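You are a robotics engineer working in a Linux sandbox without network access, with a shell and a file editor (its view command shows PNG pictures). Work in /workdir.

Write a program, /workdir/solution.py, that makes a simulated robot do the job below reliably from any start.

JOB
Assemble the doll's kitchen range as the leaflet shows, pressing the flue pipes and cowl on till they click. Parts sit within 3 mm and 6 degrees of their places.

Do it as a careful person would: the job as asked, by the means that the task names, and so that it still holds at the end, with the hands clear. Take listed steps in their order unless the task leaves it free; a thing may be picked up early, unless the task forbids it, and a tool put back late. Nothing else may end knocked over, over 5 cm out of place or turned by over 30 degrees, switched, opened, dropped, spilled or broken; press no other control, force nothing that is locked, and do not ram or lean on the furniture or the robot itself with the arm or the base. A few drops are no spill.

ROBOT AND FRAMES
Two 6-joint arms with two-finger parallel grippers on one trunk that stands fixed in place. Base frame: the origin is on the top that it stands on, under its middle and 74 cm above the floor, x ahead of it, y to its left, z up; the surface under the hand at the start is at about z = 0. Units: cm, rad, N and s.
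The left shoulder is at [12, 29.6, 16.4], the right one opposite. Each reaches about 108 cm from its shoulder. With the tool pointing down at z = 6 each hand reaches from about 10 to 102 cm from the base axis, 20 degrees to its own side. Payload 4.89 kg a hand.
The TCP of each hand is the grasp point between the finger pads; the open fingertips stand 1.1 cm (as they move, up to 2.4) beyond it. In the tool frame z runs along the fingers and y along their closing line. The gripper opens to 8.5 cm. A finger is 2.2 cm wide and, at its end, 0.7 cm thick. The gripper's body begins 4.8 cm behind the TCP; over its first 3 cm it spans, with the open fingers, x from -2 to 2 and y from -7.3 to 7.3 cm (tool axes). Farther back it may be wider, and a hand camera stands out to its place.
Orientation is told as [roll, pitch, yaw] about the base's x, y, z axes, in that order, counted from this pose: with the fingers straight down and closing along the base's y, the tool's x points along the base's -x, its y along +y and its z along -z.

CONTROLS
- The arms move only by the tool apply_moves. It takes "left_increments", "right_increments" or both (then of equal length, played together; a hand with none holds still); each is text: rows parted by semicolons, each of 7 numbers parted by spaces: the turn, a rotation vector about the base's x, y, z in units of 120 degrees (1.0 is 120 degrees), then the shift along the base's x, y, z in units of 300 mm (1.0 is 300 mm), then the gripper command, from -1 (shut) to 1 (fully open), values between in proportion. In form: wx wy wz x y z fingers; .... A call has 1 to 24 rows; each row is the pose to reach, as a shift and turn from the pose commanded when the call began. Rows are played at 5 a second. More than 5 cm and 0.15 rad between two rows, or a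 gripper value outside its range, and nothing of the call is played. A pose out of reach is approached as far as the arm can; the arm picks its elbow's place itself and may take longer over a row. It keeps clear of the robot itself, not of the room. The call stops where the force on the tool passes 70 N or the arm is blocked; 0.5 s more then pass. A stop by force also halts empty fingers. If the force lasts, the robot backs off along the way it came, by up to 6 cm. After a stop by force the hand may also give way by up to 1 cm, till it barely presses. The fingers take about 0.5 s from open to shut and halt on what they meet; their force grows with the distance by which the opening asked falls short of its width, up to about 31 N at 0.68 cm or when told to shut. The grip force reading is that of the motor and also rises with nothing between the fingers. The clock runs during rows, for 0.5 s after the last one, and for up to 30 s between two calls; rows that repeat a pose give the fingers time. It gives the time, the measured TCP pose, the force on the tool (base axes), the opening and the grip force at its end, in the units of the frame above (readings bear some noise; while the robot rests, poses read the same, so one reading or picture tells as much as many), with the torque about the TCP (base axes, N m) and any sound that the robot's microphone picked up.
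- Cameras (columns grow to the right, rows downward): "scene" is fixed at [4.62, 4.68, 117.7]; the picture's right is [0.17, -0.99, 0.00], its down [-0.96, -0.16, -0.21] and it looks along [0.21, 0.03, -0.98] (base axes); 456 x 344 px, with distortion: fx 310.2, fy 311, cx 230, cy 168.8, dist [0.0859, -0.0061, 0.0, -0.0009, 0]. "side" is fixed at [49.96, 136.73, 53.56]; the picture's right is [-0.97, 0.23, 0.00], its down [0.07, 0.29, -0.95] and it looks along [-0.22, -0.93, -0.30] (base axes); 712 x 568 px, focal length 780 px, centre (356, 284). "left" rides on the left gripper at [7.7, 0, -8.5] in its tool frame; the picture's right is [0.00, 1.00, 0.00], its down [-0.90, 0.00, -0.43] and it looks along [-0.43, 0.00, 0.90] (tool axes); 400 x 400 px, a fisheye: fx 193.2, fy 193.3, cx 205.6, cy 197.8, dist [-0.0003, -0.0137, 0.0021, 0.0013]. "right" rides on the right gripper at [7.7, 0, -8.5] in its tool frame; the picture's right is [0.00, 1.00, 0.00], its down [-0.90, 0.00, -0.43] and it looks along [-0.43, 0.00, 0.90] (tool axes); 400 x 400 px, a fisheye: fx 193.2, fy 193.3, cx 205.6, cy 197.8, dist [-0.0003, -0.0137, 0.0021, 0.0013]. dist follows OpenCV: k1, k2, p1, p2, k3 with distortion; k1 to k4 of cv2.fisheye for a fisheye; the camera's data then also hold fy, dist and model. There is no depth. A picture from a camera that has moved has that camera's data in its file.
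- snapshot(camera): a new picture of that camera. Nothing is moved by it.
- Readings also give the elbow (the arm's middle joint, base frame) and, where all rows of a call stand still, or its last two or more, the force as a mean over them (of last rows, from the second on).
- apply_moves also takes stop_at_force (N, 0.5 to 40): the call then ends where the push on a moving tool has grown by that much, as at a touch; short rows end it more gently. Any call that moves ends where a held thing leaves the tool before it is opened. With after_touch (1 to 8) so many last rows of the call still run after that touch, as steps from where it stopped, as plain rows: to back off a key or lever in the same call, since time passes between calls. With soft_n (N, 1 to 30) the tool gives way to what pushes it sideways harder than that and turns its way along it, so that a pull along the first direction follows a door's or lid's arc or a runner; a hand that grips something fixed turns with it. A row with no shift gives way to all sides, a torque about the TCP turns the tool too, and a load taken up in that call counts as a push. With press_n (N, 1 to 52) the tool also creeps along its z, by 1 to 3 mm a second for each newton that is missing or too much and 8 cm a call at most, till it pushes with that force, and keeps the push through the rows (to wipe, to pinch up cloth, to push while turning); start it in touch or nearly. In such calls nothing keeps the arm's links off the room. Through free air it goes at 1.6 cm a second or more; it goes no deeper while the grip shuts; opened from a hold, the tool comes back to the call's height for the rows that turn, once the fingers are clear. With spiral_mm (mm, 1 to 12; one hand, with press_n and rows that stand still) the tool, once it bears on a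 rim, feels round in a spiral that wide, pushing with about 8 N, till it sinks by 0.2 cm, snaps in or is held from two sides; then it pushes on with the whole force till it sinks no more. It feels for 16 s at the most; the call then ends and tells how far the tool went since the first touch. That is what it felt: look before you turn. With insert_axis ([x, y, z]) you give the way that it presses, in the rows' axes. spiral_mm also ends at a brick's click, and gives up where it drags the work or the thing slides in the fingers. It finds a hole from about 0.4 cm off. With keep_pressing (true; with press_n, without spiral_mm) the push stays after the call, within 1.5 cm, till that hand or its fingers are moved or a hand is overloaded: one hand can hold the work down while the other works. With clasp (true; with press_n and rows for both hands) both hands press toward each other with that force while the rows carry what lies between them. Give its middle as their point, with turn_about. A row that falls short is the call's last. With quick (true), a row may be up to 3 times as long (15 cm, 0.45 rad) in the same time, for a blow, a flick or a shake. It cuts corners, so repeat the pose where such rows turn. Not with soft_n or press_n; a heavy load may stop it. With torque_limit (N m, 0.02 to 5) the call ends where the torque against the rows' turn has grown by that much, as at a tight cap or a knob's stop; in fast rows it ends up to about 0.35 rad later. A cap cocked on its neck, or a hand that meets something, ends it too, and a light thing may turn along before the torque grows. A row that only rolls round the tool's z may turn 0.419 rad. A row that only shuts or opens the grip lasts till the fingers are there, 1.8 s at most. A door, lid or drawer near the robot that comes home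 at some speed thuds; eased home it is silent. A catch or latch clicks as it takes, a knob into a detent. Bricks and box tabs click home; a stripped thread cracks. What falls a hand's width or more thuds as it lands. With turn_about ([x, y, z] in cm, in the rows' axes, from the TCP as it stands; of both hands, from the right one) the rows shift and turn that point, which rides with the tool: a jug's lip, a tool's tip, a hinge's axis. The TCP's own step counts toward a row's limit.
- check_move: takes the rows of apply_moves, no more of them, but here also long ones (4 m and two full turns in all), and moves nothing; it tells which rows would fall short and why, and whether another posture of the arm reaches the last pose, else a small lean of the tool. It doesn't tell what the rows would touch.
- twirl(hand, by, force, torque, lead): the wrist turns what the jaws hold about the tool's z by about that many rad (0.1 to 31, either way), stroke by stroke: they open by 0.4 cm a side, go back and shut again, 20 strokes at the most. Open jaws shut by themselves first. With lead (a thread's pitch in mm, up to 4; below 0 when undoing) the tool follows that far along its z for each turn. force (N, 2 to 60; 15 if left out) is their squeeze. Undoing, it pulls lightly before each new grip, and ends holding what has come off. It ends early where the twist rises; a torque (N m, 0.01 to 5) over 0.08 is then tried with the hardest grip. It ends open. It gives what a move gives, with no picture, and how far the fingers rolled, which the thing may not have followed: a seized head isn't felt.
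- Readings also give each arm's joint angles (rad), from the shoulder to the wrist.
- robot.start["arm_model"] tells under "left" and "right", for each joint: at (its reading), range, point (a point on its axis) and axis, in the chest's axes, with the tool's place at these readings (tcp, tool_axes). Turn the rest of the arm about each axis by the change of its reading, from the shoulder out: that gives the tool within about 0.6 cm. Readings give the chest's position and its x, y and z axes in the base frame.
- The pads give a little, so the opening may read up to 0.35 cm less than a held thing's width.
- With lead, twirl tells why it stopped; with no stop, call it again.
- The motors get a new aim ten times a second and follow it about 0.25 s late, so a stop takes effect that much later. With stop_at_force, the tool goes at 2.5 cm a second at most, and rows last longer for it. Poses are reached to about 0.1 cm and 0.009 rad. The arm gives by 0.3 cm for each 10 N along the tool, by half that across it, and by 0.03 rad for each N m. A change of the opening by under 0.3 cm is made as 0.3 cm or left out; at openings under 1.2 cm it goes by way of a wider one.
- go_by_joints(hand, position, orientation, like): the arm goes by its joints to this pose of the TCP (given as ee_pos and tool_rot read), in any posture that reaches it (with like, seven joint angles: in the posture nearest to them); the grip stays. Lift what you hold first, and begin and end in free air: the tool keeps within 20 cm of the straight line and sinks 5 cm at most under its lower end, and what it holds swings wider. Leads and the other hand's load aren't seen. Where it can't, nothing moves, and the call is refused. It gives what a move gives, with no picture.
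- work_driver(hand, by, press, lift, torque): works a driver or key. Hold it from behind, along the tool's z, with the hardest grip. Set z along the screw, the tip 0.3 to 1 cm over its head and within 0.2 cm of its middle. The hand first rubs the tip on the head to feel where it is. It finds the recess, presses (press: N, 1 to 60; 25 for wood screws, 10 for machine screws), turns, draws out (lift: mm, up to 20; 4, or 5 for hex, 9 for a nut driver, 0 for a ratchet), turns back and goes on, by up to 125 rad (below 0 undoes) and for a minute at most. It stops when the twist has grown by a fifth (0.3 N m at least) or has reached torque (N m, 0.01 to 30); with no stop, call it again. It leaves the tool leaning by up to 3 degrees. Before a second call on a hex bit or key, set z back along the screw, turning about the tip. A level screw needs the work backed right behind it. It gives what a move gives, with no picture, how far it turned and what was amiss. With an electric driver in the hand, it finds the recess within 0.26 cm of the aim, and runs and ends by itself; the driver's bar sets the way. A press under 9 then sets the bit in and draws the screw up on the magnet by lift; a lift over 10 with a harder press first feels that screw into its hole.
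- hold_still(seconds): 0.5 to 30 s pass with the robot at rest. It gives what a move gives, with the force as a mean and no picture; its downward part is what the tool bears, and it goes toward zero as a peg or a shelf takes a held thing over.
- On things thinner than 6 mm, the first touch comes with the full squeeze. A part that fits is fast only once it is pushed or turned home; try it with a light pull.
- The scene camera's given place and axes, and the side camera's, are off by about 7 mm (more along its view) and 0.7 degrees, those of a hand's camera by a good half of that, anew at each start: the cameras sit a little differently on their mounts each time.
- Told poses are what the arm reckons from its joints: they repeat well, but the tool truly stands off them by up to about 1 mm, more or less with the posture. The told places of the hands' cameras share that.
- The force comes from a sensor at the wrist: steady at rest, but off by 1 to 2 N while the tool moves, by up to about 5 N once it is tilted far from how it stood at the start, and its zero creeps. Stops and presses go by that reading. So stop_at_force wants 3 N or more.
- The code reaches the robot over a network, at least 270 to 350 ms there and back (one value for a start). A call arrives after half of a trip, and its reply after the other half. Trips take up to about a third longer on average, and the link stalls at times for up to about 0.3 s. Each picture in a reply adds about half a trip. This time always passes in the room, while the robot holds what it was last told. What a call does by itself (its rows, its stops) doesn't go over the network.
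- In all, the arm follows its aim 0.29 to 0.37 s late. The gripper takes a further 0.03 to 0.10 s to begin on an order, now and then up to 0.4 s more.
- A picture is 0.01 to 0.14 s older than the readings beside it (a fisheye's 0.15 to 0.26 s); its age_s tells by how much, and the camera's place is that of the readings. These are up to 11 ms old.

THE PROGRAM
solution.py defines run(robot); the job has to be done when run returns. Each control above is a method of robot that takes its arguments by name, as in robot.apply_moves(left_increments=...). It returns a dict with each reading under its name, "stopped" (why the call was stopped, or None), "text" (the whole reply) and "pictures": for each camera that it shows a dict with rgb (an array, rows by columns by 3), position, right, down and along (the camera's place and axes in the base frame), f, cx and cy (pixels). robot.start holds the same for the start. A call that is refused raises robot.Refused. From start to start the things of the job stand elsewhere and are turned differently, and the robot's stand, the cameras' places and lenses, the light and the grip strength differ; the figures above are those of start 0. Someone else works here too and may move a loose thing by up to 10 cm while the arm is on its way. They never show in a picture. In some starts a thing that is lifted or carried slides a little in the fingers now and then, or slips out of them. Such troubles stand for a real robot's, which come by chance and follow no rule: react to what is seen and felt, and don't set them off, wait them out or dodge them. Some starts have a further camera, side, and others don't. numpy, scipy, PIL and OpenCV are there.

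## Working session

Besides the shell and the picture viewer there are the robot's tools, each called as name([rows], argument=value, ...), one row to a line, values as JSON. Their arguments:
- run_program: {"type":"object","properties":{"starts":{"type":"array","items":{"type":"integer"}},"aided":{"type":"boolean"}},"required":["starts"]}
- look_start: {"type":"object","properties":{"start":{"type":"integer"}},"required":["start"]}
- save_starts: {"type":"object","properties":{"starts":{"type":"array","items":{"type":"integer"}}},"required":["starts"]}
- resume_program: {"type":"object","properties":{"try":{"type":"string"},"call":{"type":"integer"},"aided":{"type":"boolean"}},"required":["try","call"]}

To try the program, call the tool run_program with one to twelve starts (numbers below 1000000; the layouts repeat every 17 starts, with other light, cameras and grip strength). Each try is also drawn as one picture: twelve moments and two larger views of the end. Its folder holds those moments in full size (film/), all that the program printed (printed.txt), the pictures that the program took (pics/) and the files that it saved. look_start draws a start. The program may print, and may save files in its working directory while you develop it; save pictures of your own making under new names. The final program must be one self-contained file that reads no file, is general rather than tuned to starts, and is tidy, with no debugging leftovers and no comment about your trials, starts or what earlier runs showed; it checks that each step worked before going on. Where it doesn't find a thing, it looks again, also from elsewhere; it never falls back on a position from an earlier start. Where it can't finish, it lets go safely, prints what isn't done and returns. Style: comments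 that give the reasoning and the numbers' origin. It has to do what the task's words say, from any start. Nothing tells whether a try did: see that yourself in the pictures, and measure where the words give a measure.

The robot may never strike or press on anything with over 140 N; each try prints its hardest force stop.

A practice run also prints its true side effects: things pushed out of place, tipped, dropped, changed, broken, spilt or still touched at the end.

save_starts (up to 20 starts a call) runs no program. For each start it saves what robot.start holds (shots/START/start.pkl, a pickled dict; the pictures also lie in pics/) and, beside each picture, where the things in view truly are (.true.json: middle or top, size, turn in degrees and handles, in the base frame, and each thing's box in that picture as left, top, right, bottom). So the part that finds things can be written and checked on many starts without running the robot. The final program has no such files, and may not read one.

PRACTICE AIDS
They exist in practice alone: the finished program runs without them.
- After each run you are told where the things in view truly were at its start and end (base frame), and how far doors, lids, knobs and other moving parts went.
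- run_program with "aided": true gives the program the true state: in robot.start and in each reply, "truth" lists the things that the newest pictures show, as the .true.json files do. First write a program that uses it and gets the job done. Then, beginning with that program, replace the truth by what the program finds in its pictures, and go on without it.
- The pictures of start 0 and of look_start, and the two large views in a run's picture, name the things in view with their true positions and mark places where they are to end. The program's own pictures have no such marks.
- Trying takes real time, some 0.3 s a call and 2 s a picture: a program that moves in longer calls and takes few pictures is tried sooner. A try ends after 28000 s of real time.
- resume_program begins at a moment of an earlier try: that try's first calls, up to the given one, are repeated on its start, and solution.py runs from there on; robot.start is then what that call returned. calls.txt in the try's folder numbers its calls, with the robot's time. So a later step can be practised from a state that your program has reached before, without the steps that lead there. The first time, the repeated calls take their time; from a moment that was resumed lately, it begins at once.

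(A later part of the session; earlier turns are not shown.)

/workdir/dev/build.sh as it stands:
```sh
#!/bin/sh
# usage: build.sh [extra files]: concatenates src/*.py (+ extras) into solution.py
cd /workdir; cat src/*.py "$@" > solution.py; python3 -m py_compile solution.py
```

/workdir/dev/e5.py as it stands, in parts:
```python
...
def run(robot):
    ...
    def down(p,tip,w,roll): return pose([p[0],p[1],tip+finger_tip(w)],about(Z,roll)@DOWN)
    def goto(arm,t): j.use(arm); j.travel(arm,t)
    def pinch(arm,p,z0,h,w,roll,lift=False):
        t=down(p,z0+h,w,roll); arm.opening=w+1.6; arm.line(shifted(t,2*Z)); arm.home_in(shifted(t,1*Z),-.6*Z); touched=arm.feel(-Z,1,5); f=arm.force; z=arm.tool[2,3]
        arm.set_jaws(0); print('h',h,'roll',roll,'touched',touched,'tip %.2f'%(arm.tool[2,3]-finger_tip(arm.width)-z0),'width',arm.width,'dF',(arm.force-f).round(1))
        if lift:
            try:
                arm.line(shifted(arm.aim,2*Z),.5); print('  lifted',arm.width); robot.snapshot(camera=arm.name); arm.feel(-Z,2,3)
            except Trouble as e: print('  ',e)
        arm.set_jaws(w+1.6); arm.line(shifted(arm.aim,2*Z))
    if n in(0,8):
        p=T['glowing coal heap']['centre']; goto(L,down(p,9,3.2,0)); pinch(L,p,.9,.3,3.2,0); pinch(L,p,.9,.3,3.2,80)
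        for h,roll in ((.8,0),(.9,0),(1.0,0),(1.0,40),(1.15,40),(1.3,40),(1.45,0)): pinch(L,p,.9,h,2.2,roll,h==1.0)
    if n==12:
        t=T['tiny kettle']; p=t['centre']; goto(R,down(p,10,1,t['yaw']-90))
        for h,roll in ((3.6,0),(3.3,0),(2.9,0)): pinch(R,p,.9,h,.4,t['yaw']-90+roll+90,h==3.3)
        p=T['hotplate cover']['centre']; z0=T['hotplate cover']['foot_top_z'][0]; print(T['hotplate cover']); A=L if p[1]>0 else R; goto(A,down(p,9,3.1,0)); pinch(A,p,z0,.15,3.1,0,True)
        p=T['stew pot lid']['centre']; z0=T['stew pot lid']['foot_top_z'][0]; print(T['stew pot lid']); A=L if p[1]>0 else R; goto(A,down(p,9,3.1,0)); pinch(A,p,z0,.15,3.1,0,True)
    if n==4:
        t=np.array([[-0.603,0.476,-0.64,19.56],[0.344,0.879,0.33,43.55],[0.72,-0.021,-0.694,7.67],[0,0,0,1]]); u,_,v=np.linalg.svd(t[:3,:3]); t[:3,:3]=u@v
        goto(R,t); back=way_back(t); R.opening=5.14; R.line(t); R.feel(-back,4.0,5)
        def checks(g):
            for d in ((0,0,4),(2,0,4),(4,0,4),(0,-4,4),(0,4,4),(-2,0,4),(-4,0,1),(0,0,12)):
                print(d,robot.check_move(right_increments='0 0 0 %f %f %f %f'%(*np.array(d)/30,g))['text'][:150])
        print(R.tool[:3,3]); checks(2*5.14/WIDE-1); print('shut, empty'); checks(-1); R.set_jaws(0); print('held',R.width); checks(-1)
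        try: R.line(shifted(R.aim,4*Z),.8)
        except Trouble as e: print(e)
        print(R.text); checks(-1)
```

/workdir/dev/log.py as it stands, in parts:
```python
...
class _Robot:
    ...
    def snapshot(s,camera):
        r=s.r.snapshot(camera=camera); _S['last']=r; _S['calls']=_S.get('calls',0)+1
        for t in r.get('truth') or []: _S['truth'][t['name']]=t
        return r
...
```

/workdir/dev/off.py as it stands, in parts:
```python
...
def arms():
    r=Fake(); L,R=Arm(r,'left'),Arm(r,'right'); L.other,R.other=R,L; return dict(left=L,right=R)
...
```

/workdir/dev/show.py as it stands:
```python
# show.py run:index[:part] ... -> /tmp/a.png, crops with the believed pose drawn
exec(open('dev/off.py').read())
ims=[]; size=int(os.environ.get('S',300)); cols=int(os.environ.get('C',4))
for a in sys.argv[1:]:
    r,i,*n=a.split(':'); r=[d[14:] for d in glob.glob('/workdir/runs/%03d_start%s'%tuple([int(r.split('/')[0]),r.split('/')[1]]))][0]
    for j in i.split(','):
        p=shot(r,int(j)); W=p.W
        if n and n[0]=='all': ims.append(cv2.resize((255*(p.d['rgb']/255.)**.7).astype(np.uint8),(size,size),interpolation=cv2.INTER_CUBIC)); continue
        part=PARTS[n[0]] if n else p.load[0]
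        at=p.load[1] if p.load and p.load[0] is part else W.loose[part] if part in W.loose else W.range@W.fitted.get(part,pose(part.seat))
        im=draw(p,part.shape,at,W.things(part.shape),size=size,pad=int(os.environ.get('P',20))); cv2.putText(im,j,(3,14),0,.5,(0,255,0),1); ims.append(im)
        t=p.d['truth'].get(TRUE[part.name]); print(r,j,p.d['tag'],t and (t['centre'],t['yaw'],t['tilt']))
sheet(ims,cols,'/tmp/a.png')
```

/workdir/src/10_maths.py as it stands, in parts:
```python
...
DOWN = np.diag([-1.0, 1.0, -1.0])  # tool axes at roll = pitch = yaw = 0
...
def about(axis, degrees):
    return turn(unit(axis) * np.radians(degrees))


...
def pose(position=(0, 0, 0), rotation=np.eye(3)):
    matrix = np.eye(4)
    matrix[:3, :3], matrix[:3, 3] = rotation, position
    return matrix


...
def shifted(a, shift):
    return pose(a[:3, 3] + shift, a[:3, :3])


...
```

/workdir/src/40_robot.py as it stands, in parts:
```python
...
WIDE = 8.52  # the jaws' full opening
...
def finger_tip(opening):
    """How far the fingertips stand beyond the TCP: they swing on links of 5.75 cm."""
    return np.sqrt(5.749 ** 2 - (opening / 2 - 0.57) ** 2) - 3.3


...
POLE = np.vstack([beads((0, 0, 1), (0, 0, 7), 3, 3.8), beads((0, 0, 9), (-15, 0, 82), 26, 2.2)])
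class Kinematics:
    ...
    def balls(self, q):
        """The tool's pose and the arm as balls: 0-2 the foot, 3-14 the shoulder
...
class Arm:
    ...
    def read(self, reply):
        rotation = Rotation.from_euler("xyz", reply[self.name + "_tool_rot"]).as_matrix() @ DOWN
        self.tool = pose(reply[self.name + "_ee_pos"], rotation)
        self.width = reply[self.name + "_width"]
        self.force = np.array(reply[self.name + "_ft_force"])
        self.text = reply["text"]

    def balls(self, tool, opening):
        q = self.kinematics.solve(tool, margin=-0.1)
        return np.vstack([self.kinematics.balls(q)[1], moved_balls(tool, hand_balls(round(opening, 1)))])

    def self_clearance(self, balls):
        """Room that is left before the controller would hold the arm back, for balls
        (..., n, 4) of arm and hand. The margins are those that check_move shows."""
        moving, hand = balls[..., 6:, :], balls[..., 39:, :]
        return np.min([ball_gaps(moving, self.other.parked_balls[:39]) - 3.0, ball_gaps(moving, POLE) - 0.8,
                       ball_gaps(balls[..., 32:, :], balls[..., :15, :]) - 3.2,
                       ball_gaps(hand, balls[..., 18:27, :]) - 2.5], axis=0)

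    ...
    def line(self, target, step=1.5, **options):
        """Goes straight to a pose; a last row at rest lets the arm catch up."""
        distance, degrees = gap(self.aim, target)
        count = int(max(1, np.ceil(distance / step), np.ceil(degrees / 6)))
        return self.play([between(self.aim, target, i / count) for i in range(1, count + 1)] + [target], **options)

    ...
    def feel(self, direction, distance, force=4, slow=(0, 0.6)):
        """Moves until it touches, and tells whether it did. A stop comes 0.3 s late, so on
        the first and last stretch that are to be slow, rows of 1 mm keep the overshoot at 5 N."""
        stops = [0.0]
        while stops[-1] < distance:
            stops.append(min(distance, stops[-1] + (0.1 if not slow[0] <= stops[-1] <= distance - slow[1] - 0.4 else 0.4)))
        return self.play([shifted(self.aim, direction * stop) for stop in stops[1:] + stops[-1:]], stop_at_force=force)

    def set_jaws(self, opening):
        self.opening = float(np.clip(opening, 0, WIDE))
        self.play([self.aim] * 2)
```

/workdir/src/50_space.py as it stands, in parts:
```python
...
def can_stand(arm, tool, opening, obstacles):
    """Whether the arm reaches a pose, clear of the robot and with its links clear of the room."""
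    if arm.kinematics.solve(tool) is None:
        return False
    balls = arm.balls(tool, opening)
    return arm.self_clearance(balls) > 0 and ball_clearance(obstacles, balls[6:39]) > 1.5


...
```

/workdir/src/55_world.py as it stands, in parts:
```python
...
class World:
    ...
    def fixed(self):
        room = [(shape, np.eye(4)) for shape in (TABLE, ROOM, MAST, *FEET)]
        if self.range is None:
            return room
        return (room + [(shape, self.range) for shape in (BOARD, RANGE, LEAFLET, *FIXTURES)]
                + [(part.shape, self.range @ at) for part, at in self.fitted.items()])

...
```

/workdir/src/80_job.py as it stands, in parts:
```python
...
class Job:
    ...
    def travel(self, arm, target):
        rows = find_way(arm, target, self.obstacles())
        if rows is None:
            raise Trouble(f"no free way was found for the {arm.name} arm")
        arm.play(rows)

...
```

```bash
cd /workdir; head -20 runs/013_start4/printed.txt | cut -c1-130; cat > /tmp/c.py <<'EOF'
exec(open('dev/off.py').read())
A=arms(); arm=A['right']
t=pose([19.56,43.46,3.72],Rotation.from_euler('xyz',[-0.028,0.804,-0.515]).as_matrix()@DOWN)
an=sum([[n]*k for n,k in(('base',3),('sh',3),('upper',9),('elbow',3),('fore',10),('w1',4),('w2',3),('w3',4))],[])
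for d in ((0,0,0),(0,0,4),(2,0,4),(0,-4,4),(0,4,4),(-2,0,4)):
    b=arm.balls(shifted(t,np.array(d)),4.1)
    for name,O in (('pole',POLE),('other',arm.other.parked_balls[:39]),('own',b[:3])):
        g=np.linalg.norm(b[6:,None,:3]-O[None,:,:3],axis=2)-b[6:,None,3]-O[None,:,3]; i,j=np.unravel_index(g.argmin(),g.shape)
        print(d,name,g.min().round(2),(an+['hand']*200)[i+6],i+6,b[i+6].round(1),O[j].round(1))
print(b[:39].round(1)[[3,5,6,14,15,17,18,27,28,31,34,38]])
EOF
./py /tmp/c.py
```

```text
[19.55 43.47  3.7 ]
(0, 0, 4) right hand would fall short: row 1 (row 1: the arm would meet the robot's body; short by 4.0 cm and 0.0 rad; no clear po
(2, 0, 4) every row is in reach
(4, 0, 4) every row is in reach
(0, -4, 4) every row is in reach
(0, 4, 4) right hand would fall short: row 1 (row 1: the arm would meet the robot's body; short by 5.7 cm and 0.0 rad; no clear po
(-2, 0, 4) right hand would fall short: row 1 (row 1: the arm would meet the robot's body; short by 4.5 cm and 0.0 rad; no clear p
(-4, 0, 1) right hand would fall short: row 1 (row 1: the arm would meet the robot's body; short by 4.1 cm and 0.0 rad; no clear p
(0, 0, 12) right hand would fall short: row 1 (row 1: the arm would meet the robot's body; short by 12.0 cm and 0.0 rad; another p
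shut, empty
(0, 0, 4) right hand would fall short: row 1 (row 1: the arm would meet the robot's body; short by 4.0 cm and 0.0 rad; no clear po
(2, 0, 4) every row is in reach
(4, 0, 4) every row is in reach
(0, -4, 4) every row is in reach
(0, 4, 4) right hand would fall short: row 1 (row 1: the arm would meet the robot's body; short by 5.7 cm and 0.0 rad; no clear po
(-2, 0, 4) right hand would fall short: row 1 (row 1: the arm would meet the robot's body; short by 4.5 cm and 0.0 rad; no clear p
(-4, 0, 1) right hand would fall short: row 1 (row 1: the arm would meet the robot's body; short by 4.1 cm and 0.0 rad; no clear p
(0, 0, 12) right hand would fall short: row 1 (row 1: the arm would meet the robot's body; short by 12.0 cm and 0.0 rad; another p
held 4.12
(0, 0, 4) right hand would fall short: row 1 (row 1: the arm would meet the robot's body; short by 3.9 cm and 0.0 rad; no clear po
(0, 0, 0) pole 8.97 elbow 17 [11.2 -2.9 38.2  5.9] [-5.4  0.  35.3  2.2]
(0, 0, 0) other 3.42 hand 59 [16.9 41.9  3.   0.8] [ 6.  42.   2.4  6.7]
(0, 0, 0) own 1.94 upper 6 [ -6.  -35.1  16.4   5.3] [  6.  -42.   18.4   6.7]
(0, 0, 4) pole 9.02 elbow 17 [10.6 -3.8 39.9  5.9] [-5.4  0.  35.3  2.2]
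(0, 0, 4) other 3.93 hand 59 [16.9 41.9  7.   0.8] [ 6.  42.  10.4  6.7]
(0, 0, 4) own 1.94 upper 6 [ -6.  -35.1  16.4   5.3] [  6.  -42.   18.4   6.7]
(2, 0, 4) pole 9.77 elbow 17 [11.6 -3.6 39.3  5.9] [-5.4  0.  35.3  2.2]
(2, 0, 4) other 5.85 hand 59 [18.9 41.9  7.   0.8] [ 6.  42.  10.4  6.7]
(2, 0, 4) own 1.94 upper 6 [ -5.8 -34.9  16.4   5.3] [  6.  -42.   18.4   6.7]
(0, -4, 4) pole 10.01 elbow 17 [10.4 -6.  43.2  5.9] [-6.6  0.  41.1  2.2]
(0, -4, 4) other 4.64 hand 59 [16.9 37.9  7.   0.8] [ 6.  42.  10.4  6.7]
(0, -4, 4) own 1.94 upper 6 [ -5.8 -34.8  16.4   5.3] [  6.  -42.   18.4   6.7]
(0, 4, 4) pole 8.05 elbow 17 [10.9 -1.6 35.8  5.9] [-4.8  0.  32.4  2.2]
(0, 4, 4) other 1.85 hand 44 [20.8 47.1 20.3  2.1] [14.  53.3 21.6  5.3]
(0, 4, 4) own 1.94 upper 6 [ -6.1 -35.4  16.4   5.3] [  6.  -42.   18.4   6.7]
(-2, 0, 4) pole 8.21 elbow 17 [ 9.6 -4.1 40.5  5.9] [-6.   0.  38.2  2.2]
(-2, 0, 4) other 2.04 hand 59 [14.9 41.9  7.   0.8] [ 6.  42.  10.4  6.7]
(-2, 0, 4) own 1.94 upper 6 [ -6.1 -35.4  16.4   5.3] [  6.  -42.   18.4   6.7]
[[  2.5 -40.1  16.4   6. ]
 [ -7.9 -34.4  16.4   6. ]
 [ -6.1 -35.4  16.4   5.3]
 [ 10.7  -4.6  40.5   5.3]
 [ 21.  -10.3  40.5   5.9]
 [  9.6  -4.1  40.5   5.9]
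 [ 22.8 -11.2  40.5   4.3]
 [ 40.   20.3  24.8   4.3]
 [ 41.8  19.3  24.8   4.4]
 [ 29.1  26.2  24.8   4.4]
 [ 33.1  35.5  24.5   4.6]
 [ 27.3  38.4  18.3   4.2]]
```

```bash
cd /workdir; python3 - <<'EOF'
s=open('dev/e5.py').read()
s=s.replace("if n in(0,8):","if n in(0,12):").replace("goto(L,down(p,9,3.2,0)); pinch(L,p,.9,.3,3.2,0); pinch(L,p,.9,.3,3.2,80)","L=R; goto(L,down(p,9,3.2,0)); pinch(L,p,.9,.3,3.2,0)").replace("if n==12:","if n==4:").replace("    if n==4:\n        t=np.array([[-0.603","    if n==44:\n        t=np.array([[-0.603")
s=s.replace("goto(R,down(p,10,1,t['yaw']-90))","goto(R,down(p,10,1,t['yaw']))").replace("        p=T['hotplate cover']","        return\n        p=T['hotplate cover']")
s=s.replace("for h,roll in ((3.6,0),(3.3,0),(2.9,0)): pinch(R,p,.9,h,.4,t['yaw']-90+roll+90,h==3.3)","for h,roll in ((3.7,0),(3.3,0),(2.95,0)): pinch(R,p,.9,h,.4,t['yaw']+roll,h==3.3)")
open('dev/e5.py','w').write(s)
EOF
dev/build.sh dev/e5.py
```

```text
(no output)
```

run_program(starts=[0,4], aided=true)

```text
start 0: the program crashed; ended at 14 s after 4 calls; force stops 0; side effects: none; picture: runs/014_start0/film.png
truly, at the start (base frame, cm): fire grate middle [18.4, 20.5, 1.6], turned 178.0 degrees; glowing coal heap middle [22.4, 37.9, 1.8], turned -165.0 degrees; loaf tin middle [2.7, 26.9, 1.1], turned 163.0 degrees; ash pan middle [28.0, 25.9, 1.8], turned 50.0 degrees; fire door panel middle [38.3, 39.8, 1.3], turned -114.0 degrees; oven door panel middle [37.0, 32.0, 3.7], turned -90.0 degrees; hob plate middle [39.1, 19.5, 1.9], turned -90.0 degrees; hotplate cover middle [10.4, -16.1, 1.1], turned 139.0 degrees; stew pot middle [23.2, -30.3, 2.2], turned 165.0 degrees; stew pot lid middle [9.9, 10.8, 1.0], turned -76.0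 degrees; tiny kettle middle [43.6, 5.9, 3.0], turned -128.0 degrees; long flue pipe middle [38.9, -2.9, 1.7], turned -162.0 degrees; brass flue pipe middle [34.7, -16.2, 1.7], turned -116.0 degrees; flue cowl middle [41.4, -13.8, 2.0], turned -12.0 degrees; range leaflet middle [61.4, 2.4, 13.3], turned -90.0 degrees; beige project board middle [33.5, 7.0, 1.1], turned -90.0 degrees
truly, at the end (base frame, cm): fire grate middle [18.4, 20.5, 1.6], turned 178.0 degrees; glowing coal heap middle [22.4, 37.9, 1.8], turned -165.0 degrees; loaf tin middle [2.7, 26.9, 1.1], turned 163.0 degrees; ash pan middle [28.0, 25.9, 1.8], turned 50.0 degrees; fire door panel middle [38.3, 39.8, 1.3], turned -114.0 degrees; oven door panel middle [37.0, 32.0, 3.7], turned -90.0 degrees; hob plate middle [39.1, 19.5, 1.9], turned -90.0 degrees; hotplate cover middle [10.4, -16.1, 1.1], turned 139.0 degrees; stew pot middle [23.2, -30.3, 2.2], turned 165.0 degrees; stew pot lid middle [9.9, 10.8, 1.0], turned -76.0 degrees; tiny kettle middle [43.6, 5.9, 3.0], turned -128.0 degrees; long flue pipe middle [38.9, -2.9, 1.7], turned -162.0 degrees; brass flue pipe middle [34.7, -16.2, 1.7], turned -116.0 degrees; flue cowl middle [41.4, -13.8, 2.0], turned -12.0 degrees; range body middle [24.2, 7.0, 5.1], turned -90.0 degrees; beige project board middle [33.5, 7.0, 1.1], turned -90.0 degrees
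Traceback (most recent call last):
  File "solution.py", line 1914, in run
    p=T['glowing coal heap']['centre']; L=R; goto(L,down(p,9,3.2,0)); pinch(L,p,.9,.3,3.2,0)
                                                                      ~~~~~^^^^^^^^^^^^^^^^^
  File "solution.py", line 1906, in pinch
    t=down(p,z0+h,w,roll); arm.opening=w+1.6; arm.line(shifted(t,2*Z)); arm.home_in(shifted(t,1*Z),-.6*Z); touched=arm.feel(-Z,1,5); f=arm.force; z=arm.tool[2,3]
                                              ~~~~~~~~^^^^^^^^^^^^^^^^
  File "solution.py", line 653, in line
    return self.play([between(self.aim, target, i / count) for i in range(1, count + 1)] + [target], **options)
           ~~~~~~~~~^^^^^^^^^^^^^^^^^^^^^^^^^^^^^^^^^^^^^^^^^^^^^^^^^^^^^^^^^^^^^^^^^^^^^^^^^^^^^^^^^^^^^^^^^^^
  File "solution.py", line 646, in play
    raise Trouble(stopped or f"the {self.name} arm fell short")
<run_path>.Trouble: the right arm fell short

start 4: the program ran to its end; ended at 64 s after 33 calls; force stops 0; side effects: none; picture: runs/014_start4/film.png
truly, at the start (base frame, cm): fire grate middle [12.8, 8.5, 0.7], turned 136.0 degrees; glowing coal heap middle [7.3, 24.0, 0.9], turned -34.0 degrees; loaf tin middle [18.8, 43.9, 2.0], turned 61.0 degrees; ash pan middle [37.2, -5.2, 1.8], turned -101.0 degrees; fire door panel middle [42.0, 36.7, 1.3], turned -18.0 degrees; oven door panel middle [37.0, 32.0, 3.7], turned -90.0 degrees; hob plate middle [45.6, 10.4, 1.9], turned 92.0 degrees; hotplate cover middle [21.6, -33.2, 1.5], turned -21.0 degrees; stew pot middle [22.5, -6.1, 2.2], turned 8.0 degrees; stew pot lid middle [4.7, -21.1, 1.0], turned -165.0 degrees; tiny kettle middle [47.0, -6.9, 3.0], turned 84.0 degrees; long flue pipe middle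 [39.1, 6.9, 1.7], turned 160.0 degrees; brass flue pipe middle [39.3, -20.8, 1.7], turned -116.0 degrees; flue cowl middle [28.7, -14.3, 2.0], turned 175.0 degrees; range leaflet middle [60.7, 6.9, 13.3], turned -91.0 degrees; beige project board middle [33.5, 7.0, 1.1], turned -90.0 degrees
truly, at the end (base frame, cm): fire grate middle [12.8, 8.5, 0.7], turned 136.0 degrees; glowing coal heap middle [7.3, 24.0, 0.9], turned -34.0 degrees; loaf tin middle [18.8, 43.9, 2.0], turned 61.0 degrees; ash pan middle [37.2, -5.2, 1.8], turned -101.0 degrees; fire door panel middle [42.0, 36.7, 1.3], turned -18.0 degrees; oven door panel middle [37.0, 32.0, 3.7], turned -90.0 degrees; hob plate middle [45.6, 10.4, 1.9], turned 92.0 degrees; hotplate cover middle [21.6, -33.2, 1.5], turned -21.0 degrees; stew pot middle [22.5, -6.1, 2.2], turned 8.0 degrees; stew pot lid middle [4.7, -21.1, 1.0], turned -165.0 degrees; tiny kettle middle [43.9, -13.2, 3.0], turned 81.0 degrees; long flue pipe middle [39.1, 6.9, 1.7], turned 160.0 degrees; brass flue pipe middle [39.3, -20.8, 1.7], turned -116.0 degrees; flue cowl middle [28.7, -14.3, 2.0], turned 175.0 degrees; range leaflet middle [60.7, 6.9, 13.3], turned -91.0 degrees; beige project board middle [33.5, 7.0, 1.1], turned -90.0 degrees
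h 3.7 roll 84.0 touched False tip 3.76 width 0.0 dF [-0.3 -0.4 -0.1]
h 3.3 roll 84.0 touched False tip 3.25 width 0.0 dF [-0.4  0.3  0. ]
  lifted 0.0
h 2.95 roll 84.0 touched False tip 2.90 width 0.0 dF [0.4 0.  0.1]
```

```bash
cd /workdir; python3 - <<'EOF'
s=open('dev/e5.py').read()
s=s[:s.index("    if n in(0,12):")]+'''    def find(name):
        t=T[name]
        for _ in range(2):
            p=t['centre']; A=next(A for A in (L,R) if all(can_stand(A,down(p,h,3.2,r),WIDE,W.fixed()) and A.self_clearance(A.balls(down(p,h,3.2,r),WIDE))>2 for h in (1,9) for r in (0,40,t['yaw'] if 'kettle' in name else 0)))
            goto(A,down(p,9,3.2,0)); t=next(x for x in robot.snapshot(camera=A.name)['truth'] if x['name']==name)
        return A,t['centre'],t
    A,p,t=find('tiny kettle')
    for h in (3.7,3.3,2.95): pinch(A,p,.9,h,.4,t['yaw'],h==3.3)
    A.line(shifted(A.aim,5*Z))
    A,p,t=find('glowing coal heap'); pinch(A,p,.9,.3,3.2,0)
    for h,roll in ((.8,0),(.9,0),(1.0,0),(1.0,40),(1.15,40),(1.3,40),(1.45,0)): pinch(A,p,.9,h,2.2,roll,h==1.0)
'''
open('dev/e5.py','w').write(s)
EOF
dev/build.sh dev/e5.py
```

```text
(no output)
```

run_program(starts=[12], aided=true)

```text
start 12: the program ran to its end; ended at 192 s after 114 calls; force stops 0; side effects: none; picture: runs/015_start12/film.png
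truly, at the start (base frame, cm): fire grate middle [19.9, 33.8, 1.6], turned -123.0 degrees; glowing coal heap middle [25.4, 23.3, 1.8], turned 151.0 degrees; loaf tin middle [19.1, 24.9, 2.0], turned -4.0 degrees; ash pan middle [30.1, 12.0, 1.8], turned -90.0 degrees; fire door panel middle [41.7, 24.5, 1.3], turned -115.0 degrees; oven door panel middle [37.0, 22.0, 3.7], turned -90.0 degrees; hob plate middle [39.1, 9.5, 1.9], turned -90.0 degrees; hotplate cover middle [13.9, -7.1, 1.1], turned 97.0 degrees; stew pot middle [12.7, -16.3, 1.3], turned -41.0 degrees; stew pot lid middle [21.2, -27.1, 1.9], turned -25.0 degrees; tiny kettle middle [36.9, -2.7, 3.0], turned 87.0 degrees; long flue pipe middle [31.8, -10.0, 1.7], turned 149.0 degrees; brass flue pipe middle [27.4, -29.1, 1.7], turned 100.0 degrees; flue cowl middle [39.9, -14.4, 2.0], turned 138.0 degrees; range leaflet middle [61.4, -4.3, 13.3], turned -90.0 degrees; beige project board middle [33.5, -3.0, 1.1], turned -90.0 degrees
truly, at the end (base frame, cm): fire grate middle [19.9, 33.8, 1.6], turned -123.0 degrees; glowing coal heap middle [25.4, 23.1, 1.8], turned 144.0 degrees; loaf tin middle [19.1, 24.9, 2.0], turned -4.0 degrees; ash pan middle [30.1, 12.0, 1.8], turned -90.0 degrees; fire door panel middle [41.7, 24.5, 1.3], turned -115.0 degrees; oven door panel middle [37.0, 22.0, 3.7], turned -90.0 degrees; hob plate middle [39.1, 9.5, 1.9], turned -90.0 degrees; hotplate cover middle [13.9, -7.1, 1.1], turned 97.0 degrees; stew pot middle [12.7, -16.3, 1.3], turned -41.0 degrees; stew pot lid middle [21.2, -27.1, 1.9], turned -25.0 degrees; tiny kettle middle [36.9, -2.7, 3.0], turned 87.0 degrees; long flue pipe middle [31.8, -10.0, 1.7], turned 149.0 degrees; brass flue pipe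 middle [27.4, -29.1, 1.7], turned 100.0 degrees; flue cowl middle [39.9, -14.4, 2.0], turned 138.0 degrees; range body middle [24.3, -3.0, 5.1], turned -90.0 degrees; beige project board middle [33.5, -3.0, 1.1], turned -90.0 degrees
h 3.7 roll 87.0 touched False tip 3.73 width 0.4 dF [ 0.1  0.3 -0.2]
h 3.3 roll 87.0 touched False tip 3.30 width 0.4 dF [0.3 0.4 0.2]
  lifted 0.4
h 2.95 roll 87.0 touched False tip 2.96 width 0.4 dF [-0.3 -0.1  0.3]
h 0.3 roll 0 touched False tip 0.31 width 3.16 dF [ 0.2  0.3 -0.4]
h 0.8 roll 0 touched False tip 0.84 width 3.16 dF [ 0.5  0.  -0.3]
h 0.9 roll 0 touched False tip 0.93 width 3.08 dF [0.  0.1 0.3]
h 1.0 roll 0 touched False tip 1.18 width 2.68 dF [-1.  -0.6  3.9]
   stopped in row 4 (left hand): the held thing left the tool; the commanded pose is now the measured one
h 1.0 roll 40 touched False tip 1.18 width 2.68 dF [0.1 0.2 5. ]
   stopped in row 4 (left hand): the held thing left the tool; the commanded pose is now the measured one
h 1.15 roll 40 touched False tip 1.29 width 2.48 dF [-0.9  0.7  3.2]
h 1.3 roll 40 touched False tip 1.44 width 2.24 dF [-0.8  0.5  3.3]
h 1.45 roll 0 touched False tip 1.66 width 0.0 dF [-2.4 -0.9  5.6]
```

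```bash
cd /workdir; for p in grate coal "loaf tin"; do echo "## $p"; N=9 ./py dev/part.py 12 "$p" | grep SEAT | sed -E 's/ +[0-9]+ p([0-9]+) c[0-9]+/p\1/' | cut -c1-150; done
```

```text
## grate
p24 right True (-1.9 0 1.0) 0.3 0.5 0.0 w0.28 -0.02 SEAT (0.01 0.05 0.03) yaw 0.00 tilt 0 chk 0.78 
p24 right True (-1.9 0 1.0) 0.3 0.7 0.0 w0.27 0.02 SEAT (-0.04 0.02 0.05) yaw 90.00 tilt 0 chk 0.70 
p24 right True (-1.9 0 1.0) 0.3 0.2 0.0 w0.28 0.00 SEAT (0.02 0.03 0.04) yaw -90.00 tilt 0 chk 0.74 
p24 right True (-1.9 0 1.0) 0.3 0.7 0.0 w0.28 0.04 SEAT (-0.05 0.12 0.04) yaw -90.00 tilt 0 chk 0.70 
p28 right True (-1.9 0 1.0) 0.3 1.0 0.0 w0.29 0.02 SEAT (-0.03 0.04 0.08) yaw 180.00 tilt 0 chk 0.70 
p24 right True (-1.9 0 1.0) 0.3 12.2 0.0 w0.27 -0.01 SEAT (0.14 0.09 0.06) yaw 0.00 tilt 0 chk 0.75 
p33 right True (-1.9 0 1.0) 0.3 0.9 0.0 w0.29 0.03 SEAT (0.04 0.10 0.05) yaw -91.00 tilt 0 chk 0.62 
p24 right True (-1.9 0 1.0) 0.3 0.4 0.0 w0.27 0.02 SEAT (0.04 0.08 0.06) yaw -90.00 tilt 0 chk 0.71 
p24 right True (-1.9 0 1.0) 0.3 1.2 0.0 w0.27 0.08 SEAT (0.07 0.14 0.06) yaw 90.00 tilt 0 chk 0.77 
p24 right True (-1.9 0 1.0) 0.3 0.1 0.0 w0.26 0.02 SEAT (0.02 0.09 0.06) yaw 90.00 tilt 0 chk 0.71 
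p24 right True (-1.9 0 1.0) 0.3 14.1 0.0 w0.27 -0.03 SEAT (-0.03 -0.02 0.05) yaw 0.00 tilt 0 chk 0.65 
p37 right True (-1.9 0 1.0) 0.6 0.9 0.0 w0.29 -0.03 SEAT (-0.04 0.15 0.05) yaw -180.00 tilt 0 chk 0.58 
## coal
p40 right True (0 0 0.8) 1.0 0.0 25.0 w3.15 -0.13 SEAT (-0.17 0.08 0.04) yaw 81.00 tilt 0 chk 0.50 
p36 right True (0 0 0.8) 1.0 3.0 25.0 w3.16 -0.08 SEAT (-0.24 0.24 0.05) yaw -123.00 tilt 0 chk 0.49 
p44 right True (0 0 0.8) 1.0 0.2 25.0 w3.16 -0.07 SEAT (0.13 0.22 0.06) yaw -159.00 tilt 0 chk 0.40 
p46 right True (0 0 0.8) 1.0 0.2 25.0 w3.19 SLID(p48) 0.23 0.15 SEAT (-0.08 0.14 0.10) yaw 160.00 tilt 0 chk 0.49 
p39 right True (0 0 0.8) 1.0 11.0 25.0 w3.08 -0.07 SEAT (0.21 0.16 0.03) yaw 91.00 tilt 0 chk 0.47 
p50 left True (0 0 0.8) 1.0 21.1 25.0 w3.17 -0.09 SEAT (-0.05 0.14 0.05) yaw 55.00 tilt 0 chk 0.47 
p53 right True (0 0 0.8) 1.0 0.1 25.0 w3.16 -0.06 SEAT (-0.03 0.16 0.05) yaw -34.00 tilt 0 chk 0.40 
p40 right True (0 0 0.8) 1.0 0.1 25.0 w3.16 -0.03 SEAT (0.30 -0.12 0.06) yaw 170.00 tilt 0 chk 0.47 
p74 right True (0 0 0.8) 1.0 0.1 25.0 w3.20 -0.06 SEAT (0.24 0.10 0.07) yaw -86.00 tilt 0 chk 0.58 
p38 right True (0 0 0.8) 1.0 0.2 25.0 w3.16 -0.13 SEAT (-0.01 0.09 0.05) yaw 167.00 tilt 0 chk 0.45 
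p49 right True (0 0 0.8) 1.0 0.2 25.0 w3.19 SLID(p51) -0.06 SEAT (-0.17 0.09 0.08) yaw -95.00 tilt 0 chk 0.47 
## loaf tin
p34 right True (0 0 1.1) 0.3 0.5 20.0 w2.27 0.06 SEAT (-0.01 -0.11 0.13) yaw -90.00 tilt 0 chk 0.67 
p30 right True (0 0 1.1) 0.3 0.4 20.0 w2.30 -0.02 SEAT (-0.15 0.15 0.16) yaw 90.00 tilt 0 chk 0.62 
p30 right True (0 0 1.1) 0.3 0.7 20.0 w2.27 -0.02 SEAT (-0.13 0.02 0.15) yaw 91.00 tilt 0 chk 0.71 
p32 right True (0 0 1.1) 0.3 0.5 20.0 w2.28 0.13 SEAT (-0.07 -0.10 0.14) yaw 89.00 tilt 0 chk 0.70 
p44 right True (0 0 1.1) 1.3 14.9 24.8 w2.32 -0.10 SEAT (-0.18 0.11 0.12) yaw 89.00 tilt 0 chk 0.66 
p47 right True (0 0 1.1) 0.3 4.3 20.0 w2.31 0.19 SEAT (-0.04 -0.11 0.19) yaw 90.00 tilt 0 chk 0.64 
p30 right True (0 0 1.1) 0.3 11.3 20.0 w2.31 0.07 SEAT (-0.01 -0.08 0.15) yaw 89.00 tilt 0 chk 0.70 
p48 right True (0 0 1.1) 0.3 1.4 20.0 w2.31 0.01 SEAT (-0.13 0.21 0.15) yaw 89.00 tilt 0 chk 0.72 
p32 right True (0 0 1.1) 0.3 0.1 20.0 w2.26 0.10 SEAT (-0.06 0.10 0.15) yaw 90.00 tilt 0 chk 0.61 
p43 right True (0 0 1.1) 1.3 0.2 20.0 w2.33 SLID(p45) 0.00 SEAT (-0.13 -0.06 0.17) yaw -90.00 tilt 0 chk 0.70 
```

```bash
cd /workdir; for s in 51 52 54 58 59 60 61 62 64 66 67; do grep -B2 "check coal" runs/012_start$s/log.txt | grep -E "TRUTH seat|check coal" | sed -E 's/ +[0-9]+ (p[0-9]+) c[0-9]+ +/\1 /' | cut -c1-110| tr '\n' ' '; echo; done; S=330 C=3 P=25 ./py dev/show.py 12/52:40,41:coal 12/62:44,45:coal 12/54:48,49:coal
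```

```text
p45 TRUTH seat (-0.17 0.08 0.04) yaw 81.00 tilt 0 p45 check coal 0.50 [0.16 0.06 -0.00|-0.0 -0.0 -0.0] 0.49 [0.12 0.02 0.23|-6.1 -9.5 0.1] 
p41 TRUTH seat (-0.24 0.24 0.05) yaw -123.00 tilt 0 p41 check coal 0.49 [-0.06 0.11 -0.01|0.0 0.0 0.0] 0.52 [0.09 -0.01 -0.08|7.9 8.5 -0.1] 
p49 TRUTH seat (0.13 0.22 0.06) yaw -159.00 tilt 0 p49 check coal 0.40 [0.04 0.01 -0.02|-0.0 0.0 -0.0] 0.51 [0.11 0.33 0.13|-21.7 -8.7 0.5] 
p52 TRUTH seat (-0.08 0.14 0.10) yaw 160.00 tilt 0 p52 check coal 0.49 [-0.03 0.09 -0.00|-0.0 0.0 0.0] 0.54 [-0.07 0.08 0.60|5.0 -1.4 0.0] 
p44 TRUTH seat (0.21 0.16 0.03) yaw 91.00 tilt 0 p44 check coal 0.47 [0.06 0.02 0.00|-0.0 -0.0 -0.0] 0.59 [-0.11 -0.07 0.37|7.2 0.4 0.0] 
p55 TRUTH seat (-0.05 0.14 0.05) yaw 55.00 tilt 0 p55 check coal 0.47 [-0.01 -0.04 0.02|-0.0 -0.0 -0.0] 0.55 [-0.07 -0.05 0.37|1.8 -1.6 0.0] 
p58 TRUTH seat (-0.03 0.16 0.05) yaw -34.00 tilt 0 p58 check coal 0.40 [0.05 0.10 0.01|0.0 -0.0 -0.0] 0.45 [-0.04 0.09 0.30|-5.3 9.9 -0.0] 
p45 TRUTH seat (0.30 -0.12 0.06) yaw 170.00 tilt 0 p45 check coal 0.47 [0.11 -0.06 0.01|0.0 -0.0 -0.0] 0.49 [0.28 0.13 -0.19|-2.9 2.5 -0.1] 
p79 TRUTH seat (0.24 0.10 0.07) yaw -86.00 tilt 0 p79 check coal 0.58 [0.21 0.10 0.00|-0.0 0.0 -0.0] 0.66 [0.21 0.07 0.16|-4.6 4.5 -0.1] 
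p43 TRUTH seat (-0.01 0.09 0.05) yaw 167.00 tilt 0 p43 check coal 0.45 [0.05 0.00 -0.00|0.0 -0.0 -0.0] 0.54 [-0.25 0.13 0.26|-9.0 0.5 -0.0] 
p54 TRUTH seat (-0.17 0.09 0.08) yaw -95.00 tilt 0 p54 check coal 0.47 [-0.05 0.09 0.02|-0.0 -0.0 -0.0] 0.54 [-0.13 0.09 0.17|-1.7 -1.8 0.0] 
012_start52 40 look<check<fit_part<run ([25.2, 5.9, 6.7], -123.0, 0)
012_start52 41 look<check<fit_part<run ([25.2, 5.9, 6.7], -123.0, 0)
012_start62 44 look<check<fit_part<run ([25.7, 10.6, 6.7], 170.0, 0)
012_start62 45 look<check<fit_part<run ([25.7, 10.6, 6.7], 170.0, 0)
012_start54 48 look<check<fit_part<run ([25.6, 10.9, 6.7], -159.0, 0)
012_start54 49 look<check<fit_part<run ([25.6, 10.9, 6.7], -159.0, 0)
```

View /tmp/a.png

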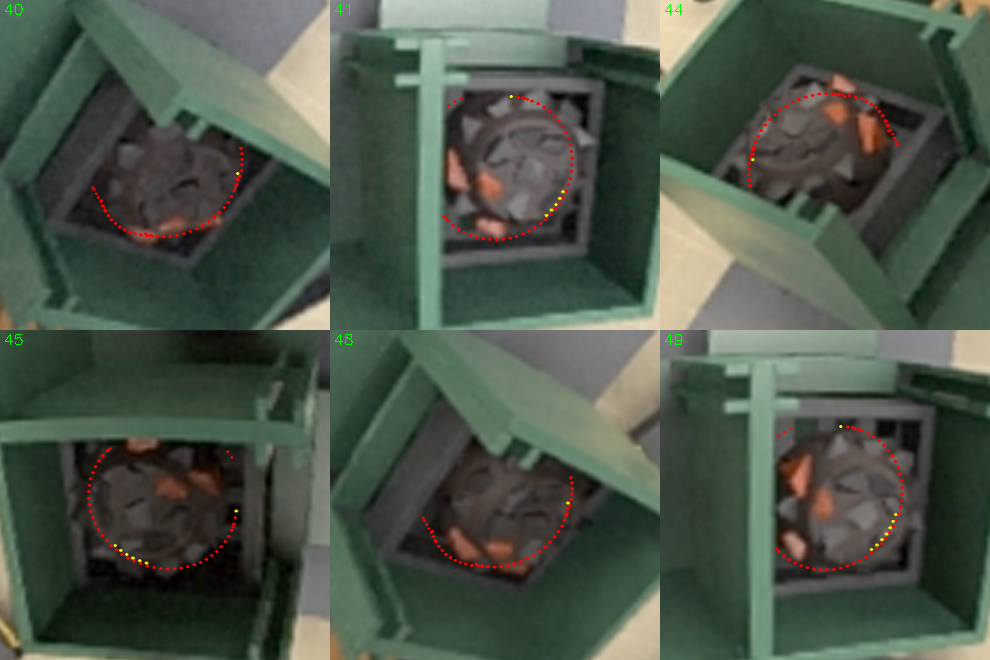

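```bash
cd /workdir; S=330 C=3 P=45 ./py dev/show.py "12/61:69,72,75:oven door" "12/64:64:coal" "12/58:246:pot" "12/64:86:ash pan"
```

```text
012_start61 69 look<inspect<fit_part<run ([33.7, 32.9, 1.2], -91.0, 90)
012_start61 72 look<inspect<fit_part<run ([33.7, 32.9, 1.2], -91.0, 90)
012_start61 75 look<inspect<fit_part<run ([33.7, 32.9, 1.2], -91.0, 90)
012_start64 64 look<inspect<fit_part<run ([34.2, 1.9, 1.8], 48.0, 180)
012_start58 246 look<inspect<fit_part<run ([24.3, -15.5, 2.2], -34.0, 0)
012_start64 86 look<inspect<fit_part<run ([37.4, 20.2, 1.8], -58.0, 0)
```

View /tmp/a.png

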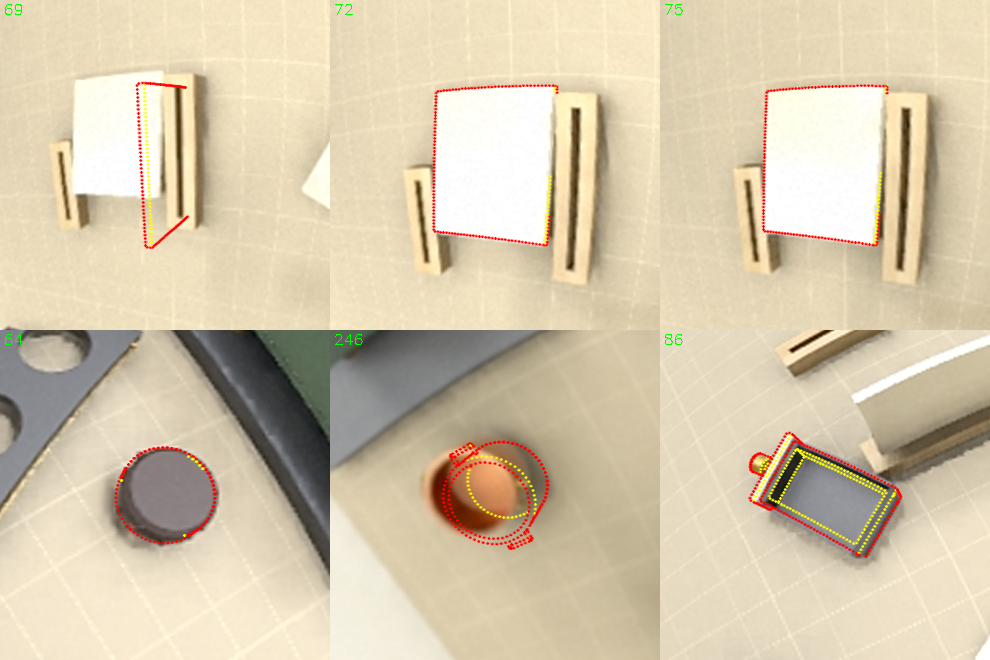

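```bash
cd /workdir; cat dev/dims.py | cut -c1-420
```

```text
# dims.py part: fit model dimensions over many pictures of run 12
exec(open('dev/off.py').read())
from scipy.spatial import cKDTree
def pan(w=1.7,wi=1.4,L=5.1,Li=4.8,h=1.3,fl=.3,pt=.23,pw=1.72,ph=1.78,kz=.87,kl=1.32,kr=1.17,f=.3):
    return Shape([Box((f,Li),(-wi,wi),(0,fl),"black"),Box((-pt,0),(-pw,pw),(0,ph),"cream"),*(Box(xs,(-wi,wi),(0,h),"black") for xs in ((0,f),(Li,L))),
      *(Box((0,L),(wi*s,w*s),(0,h),"black") for s in (-1,1)),*knob((-pt,0,kz),(kl,kr))])
def hob(a=2.9,b=6.6,top=1.07,px=2.1,pr=.48,ph=.72,pt=.96,ptr=.31,hx=-.71,hy=4.1,hr=1.3,r0=-1.88,r1=2.4,ri=5.5,ro=5.78,rz=.002):
    return Shape([Box((-a,a),(-b,b),(.47,top),"black"),*lathe([(0,pr),(ph,pr),(pt,ptr)],"silver",pose([px,0,top])),*(Box((r0,r1),(ri*s,ro*s),(rz,.47),"black") for s in (-1,1))],
      [Cone((.467,top+.003),(hr,hr),"black",pose([hx,hy*s,0])) for s in (-1,0,1)])
def fire(w=4.26,h=3.78,ky=-1.2,kz=1.89,t=.15,kl=1.,kr=1.): return Shape([Box((-t,t),(-w/2,w/2),(0,h),"cream"),*knob((-t,ky,kz),(kl,kr))])
def oven(w=6.85,h=5.58,ky=-2.35,kz=2.79,t=.15,kl=1.,kr=1.): return fire(w,h,ky,kz,t,kl,kr)
def longp(L=5.2,r0=.82,c0=.72,r=.75,c1=.3,r1=.81,pr=.48,ph=.72,pt=.96,ptr=.31,hr=.52,paint='black'):
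    return Shape(lathe([(0,r0),(c0,r0),(c0,r),(L-c1,r),(L-c1,r1),(L,r1)],paint)+lathe([(0,pr),(ph,pr),(pt,ptr)],"silver",pose([0,0,L])),[Cone((-.003,1),(hr,hr),paint)])
def brass(L=2.76,r0=.82,c0=.72,r=.75,c1=.3,r1=.81,pr=.48,ph=.72,pt=.96,ptr=.31,hr=.52): return longp(L,r0,c0,r,c1,r1,pr,ph,pt,ptr,hr,'brass')
def cowl(r=.81,a=1.2,R=1.15,b=1.38,c=2.08,t=.18): return Shape(lathe([(0,r),(a,r),(a,R),(b,R),(c,t)],"black"),[Cone((-.003,1),(.52,.52),"black")])
def tin(a=1.15,b=2.07,h=1.37,H=1.92,l1=1.,l2=1.5,l3=.64,l4=1.87): return Shape([Box((-l1,l1),(-l2,l2),(h,H),"loaf"),Box((-l3,l3),(-l4,l4),(h,H),"loaf"),Box((-a,a),(-b,b),(0,h),"silver")])
def coal(r=1.62,a=.92,b=1.36,rb=1.3,c=1.7,rc=.72): return Shape(lathe([(0,r),(a,r),(b,rb),(c,rc)],"coal"))
def pot(r=1.1,a=.4,r1=1.4,b=.6,R=1.55,H=2.6,ri=1.35,fl=.7): return Shape(lathe([(0,r),(a,r),(a,r1),(b,R),(H,R)],"copper"),[Cone((fl,H+.003),(ri,ri),"lining")])
def hold(x,y,width,length,slot,g,h): return Shape([Box(xs,ys,(0,h),"wood",pose([x,y,0],about(Z,a))) for a in (0,180) for xs,ys in (((g,width/2),(-length/2,length/2)),((-g,g),(slot/2,length/2)))])
def small(x=4.8,y=23.,width=1.7,length=5.6,slot=4.4,g=.21,h=1.2): return hold(x,y,width,length,slot,g,h)
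def big(x=12.3,y=25.,width=1.86,length=8.05,slot=7.,g=.21,h=1.2): return hold(x,y,width,length,slot,g,h)
F={'ash pan':pan,'hob':hob,'fire door':fire,'oven door':oven,'long pipe':longp,'brass pipe':brass,'cowl':cowl,'loaf tin':tin,'coal':coal,'pot':pot,'small':small,'big':big}
import inspect as I
def gather(name,runs,per=8):
    out=[]
    for run in runs:
        got=[]; D=load(run)
        for i,d in enumerate(D):
            if d['range'] is None or 'scan' in d['tag'] or 'calibrate' in d['tag']: continue
            cam=d['tool']@d['mount']
            if name in ('small','big'): at=d['range']; c=apply(at,F[name]().centre)
            else:
                part=PARTS[name]
                at=d['tool']@d['load'][1] if d['load'] and d['load'][0]==name else d['loose'].get(name) if name in d['loose'] else d['range']@d['fitted'][name] if name in d['fitted'] else None
                if at is None: continue
                c=apply(at,part.shape.centre)
            loc=apply(inverse(cam),c)
            if np.linalg.norm(loc)<21 and angle(loc,Z)<35: got.append((np.linalg.norm(loc),i,at))
        rs=np.random.default_rng(0); rs.shuffle(got)
        A=arms()
        for _,i,at in got[:per]:
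            A=arms(); D[i]['rgb']=cv2.imdecode(D[i]['png'],1); p=shot(run,i,A,{run:D}); out.append([p,at])
    return out
def dims(name,runs):
    f=F[name]; names=[k for k,v in I.signature(f).parameters.items() if isinstance(v.default,float)]
    x0=np.array([I.signature(f).parameters[k].default for k in names]); x=x0.copy(); V=gather(name,runs)
    own=[PARTS[name].shape] if name in PARTS else [list(HOLDERS)[name=='big']]
    known=leeway((.15,.15,.08),(2,2,3)) if name in PARTS else leeway(.06,.15)
    for it in range(4):
        S=f(*x); Sp=[f(*(x+1e-4*e)) for e in np.eye(len(x))]; H=np.eye(len(x))/.15**2; g=H@(x0-x); n=0; fs=[]
        for v in V:
            p,g0=v; things=p.W.things(*own)+([(p.load[0].shape,p.load[1])] if p.load and p.load[0].name!=name else [])
            at,found=fit(S,g0,known,[p],things)
            if found<.5: continue
            n+=1; fs.append(found); P,st,plain=p.outline(S,at,things); m,sure=p.edges_beside(P,st,2); eye=apply(inverse(at),p.eye)
            E=S.edges(eye)[0]; idx=cKDTree(E).query(apply(inverse(at),P))[1]; nor=st/(st**2).sum(1)[:,None]
            Jd=np.array([(((s.edges(eye)[0]-E)[idx]/1e-4@at[:3,:3].T)*nor).sum(1) if len(s.edges(eye)[0])==len(E) else 0*m for s in Sp]).T
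            Jp=np.hstack([nor,np.cross(P-apply(at,S.centre),nor)]); w=sure/(3*.3**2)/(1+(m/1.2)**2)**2
            Hpp=Jp.T@(Jp*w[:,None])+known; Hdp=Jd.T@(Jp*w[:,None]); K_=Hdp@np.linalg.inv(Hpp)
            H+=Jd.T@(Jd*w[:,None])-K_@Hdp.T; g+=Jd.T@(w*m)-K_@(Jp.T@(w*m)+known@twist(at,g0,S.centre))
        x=x+1.3*np.linalg.solve(H,g)
    sd=np.sqrt(np.diag(np.linalg.inv(H)))
    print(name,n,len(V),'found %.2f'%np.mean(fs),' '.join('%s=%.2f(%+.2f%s)'%(k,a,a-b,'?' if s>.03 else '') for k,a,b,s in zip(names,x,x0,sd)),flush=True)
if __name__=='__main__':
    runs=[d[14:] for d in sorted(glob.glob('/workdir/runs/012_*'))]
    for n in sys.argv[1:]: dims(n,runs)
```

```bash
cd /workdir; python3 - <<'EOF'
s=open('dev/e5.py').read()
s=s[:s.index("    A,p,t=find('tiny kettle')")]+'''    def now(A,name): return next(x for x in robot.snapshot(camera=A.name)['truth'] if x['name']==name)
    def drag(name,d,mode,off=0):
        A,p,t=find(name); A.set_jaws(0); top=t['foot_top_z'][1]; roll=0
        if off: roll=t['yaw']-90; p=np.array(p)+off*about(Z,roll)@Y; roll=(roll+90)%180-90
        j.travel(A,down(p,top+1.2,0,roll)); f0=A.force; touched=A.feel(-Z,3,3,(0,3)); z=A.tool[2,3]-finger_tip(0); a=A.tool[:3,3]
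        if mode=='rows':
            A.line(shifted(A.tool,-.15*Z)); f=A.force-f0; A.line(shifted(A.aim,np.array([*d,0])),.25)
        else:
            f=A.force-f0; A.line(shifted(A.aim,np.array([*d,0])),.25,press_n=4); A.aim=A.tool
        g=A.force-f0; b=A.tool[:3,3]; A.line(shifted(A.aim,5*Z)); A.set_jaws(8); u=now(A,name); T[name]=u
        print(name,mode,'tip z %.2f top %.1f'%(z,top),'F',f.round(1),g.round(1),'hand',(b-a).round(2),'part',(np.array(u['centre'])-t['centre']).round(2),t['yaw'],u['yaw'],t['tilt'],u['tilt'],flush=True)
    for name,d,off in (('glowing coal heap',(1,0),0),('fire door panel',(0,2),.7),('tiny kettle',(2,0),0),('long flue pipe',(0,2),0),('flue cowl',(2,0),0)):
        try: drag(name,np.array(d),'rows',off); drag(name,-np.array(d),'press',off)
        except Exception as e: print(name,repr(e))
'''
open('dev/e5.py','w').write(s)
EOF
dev/build.sh dev/e5.py
```

```text
(no output)
```

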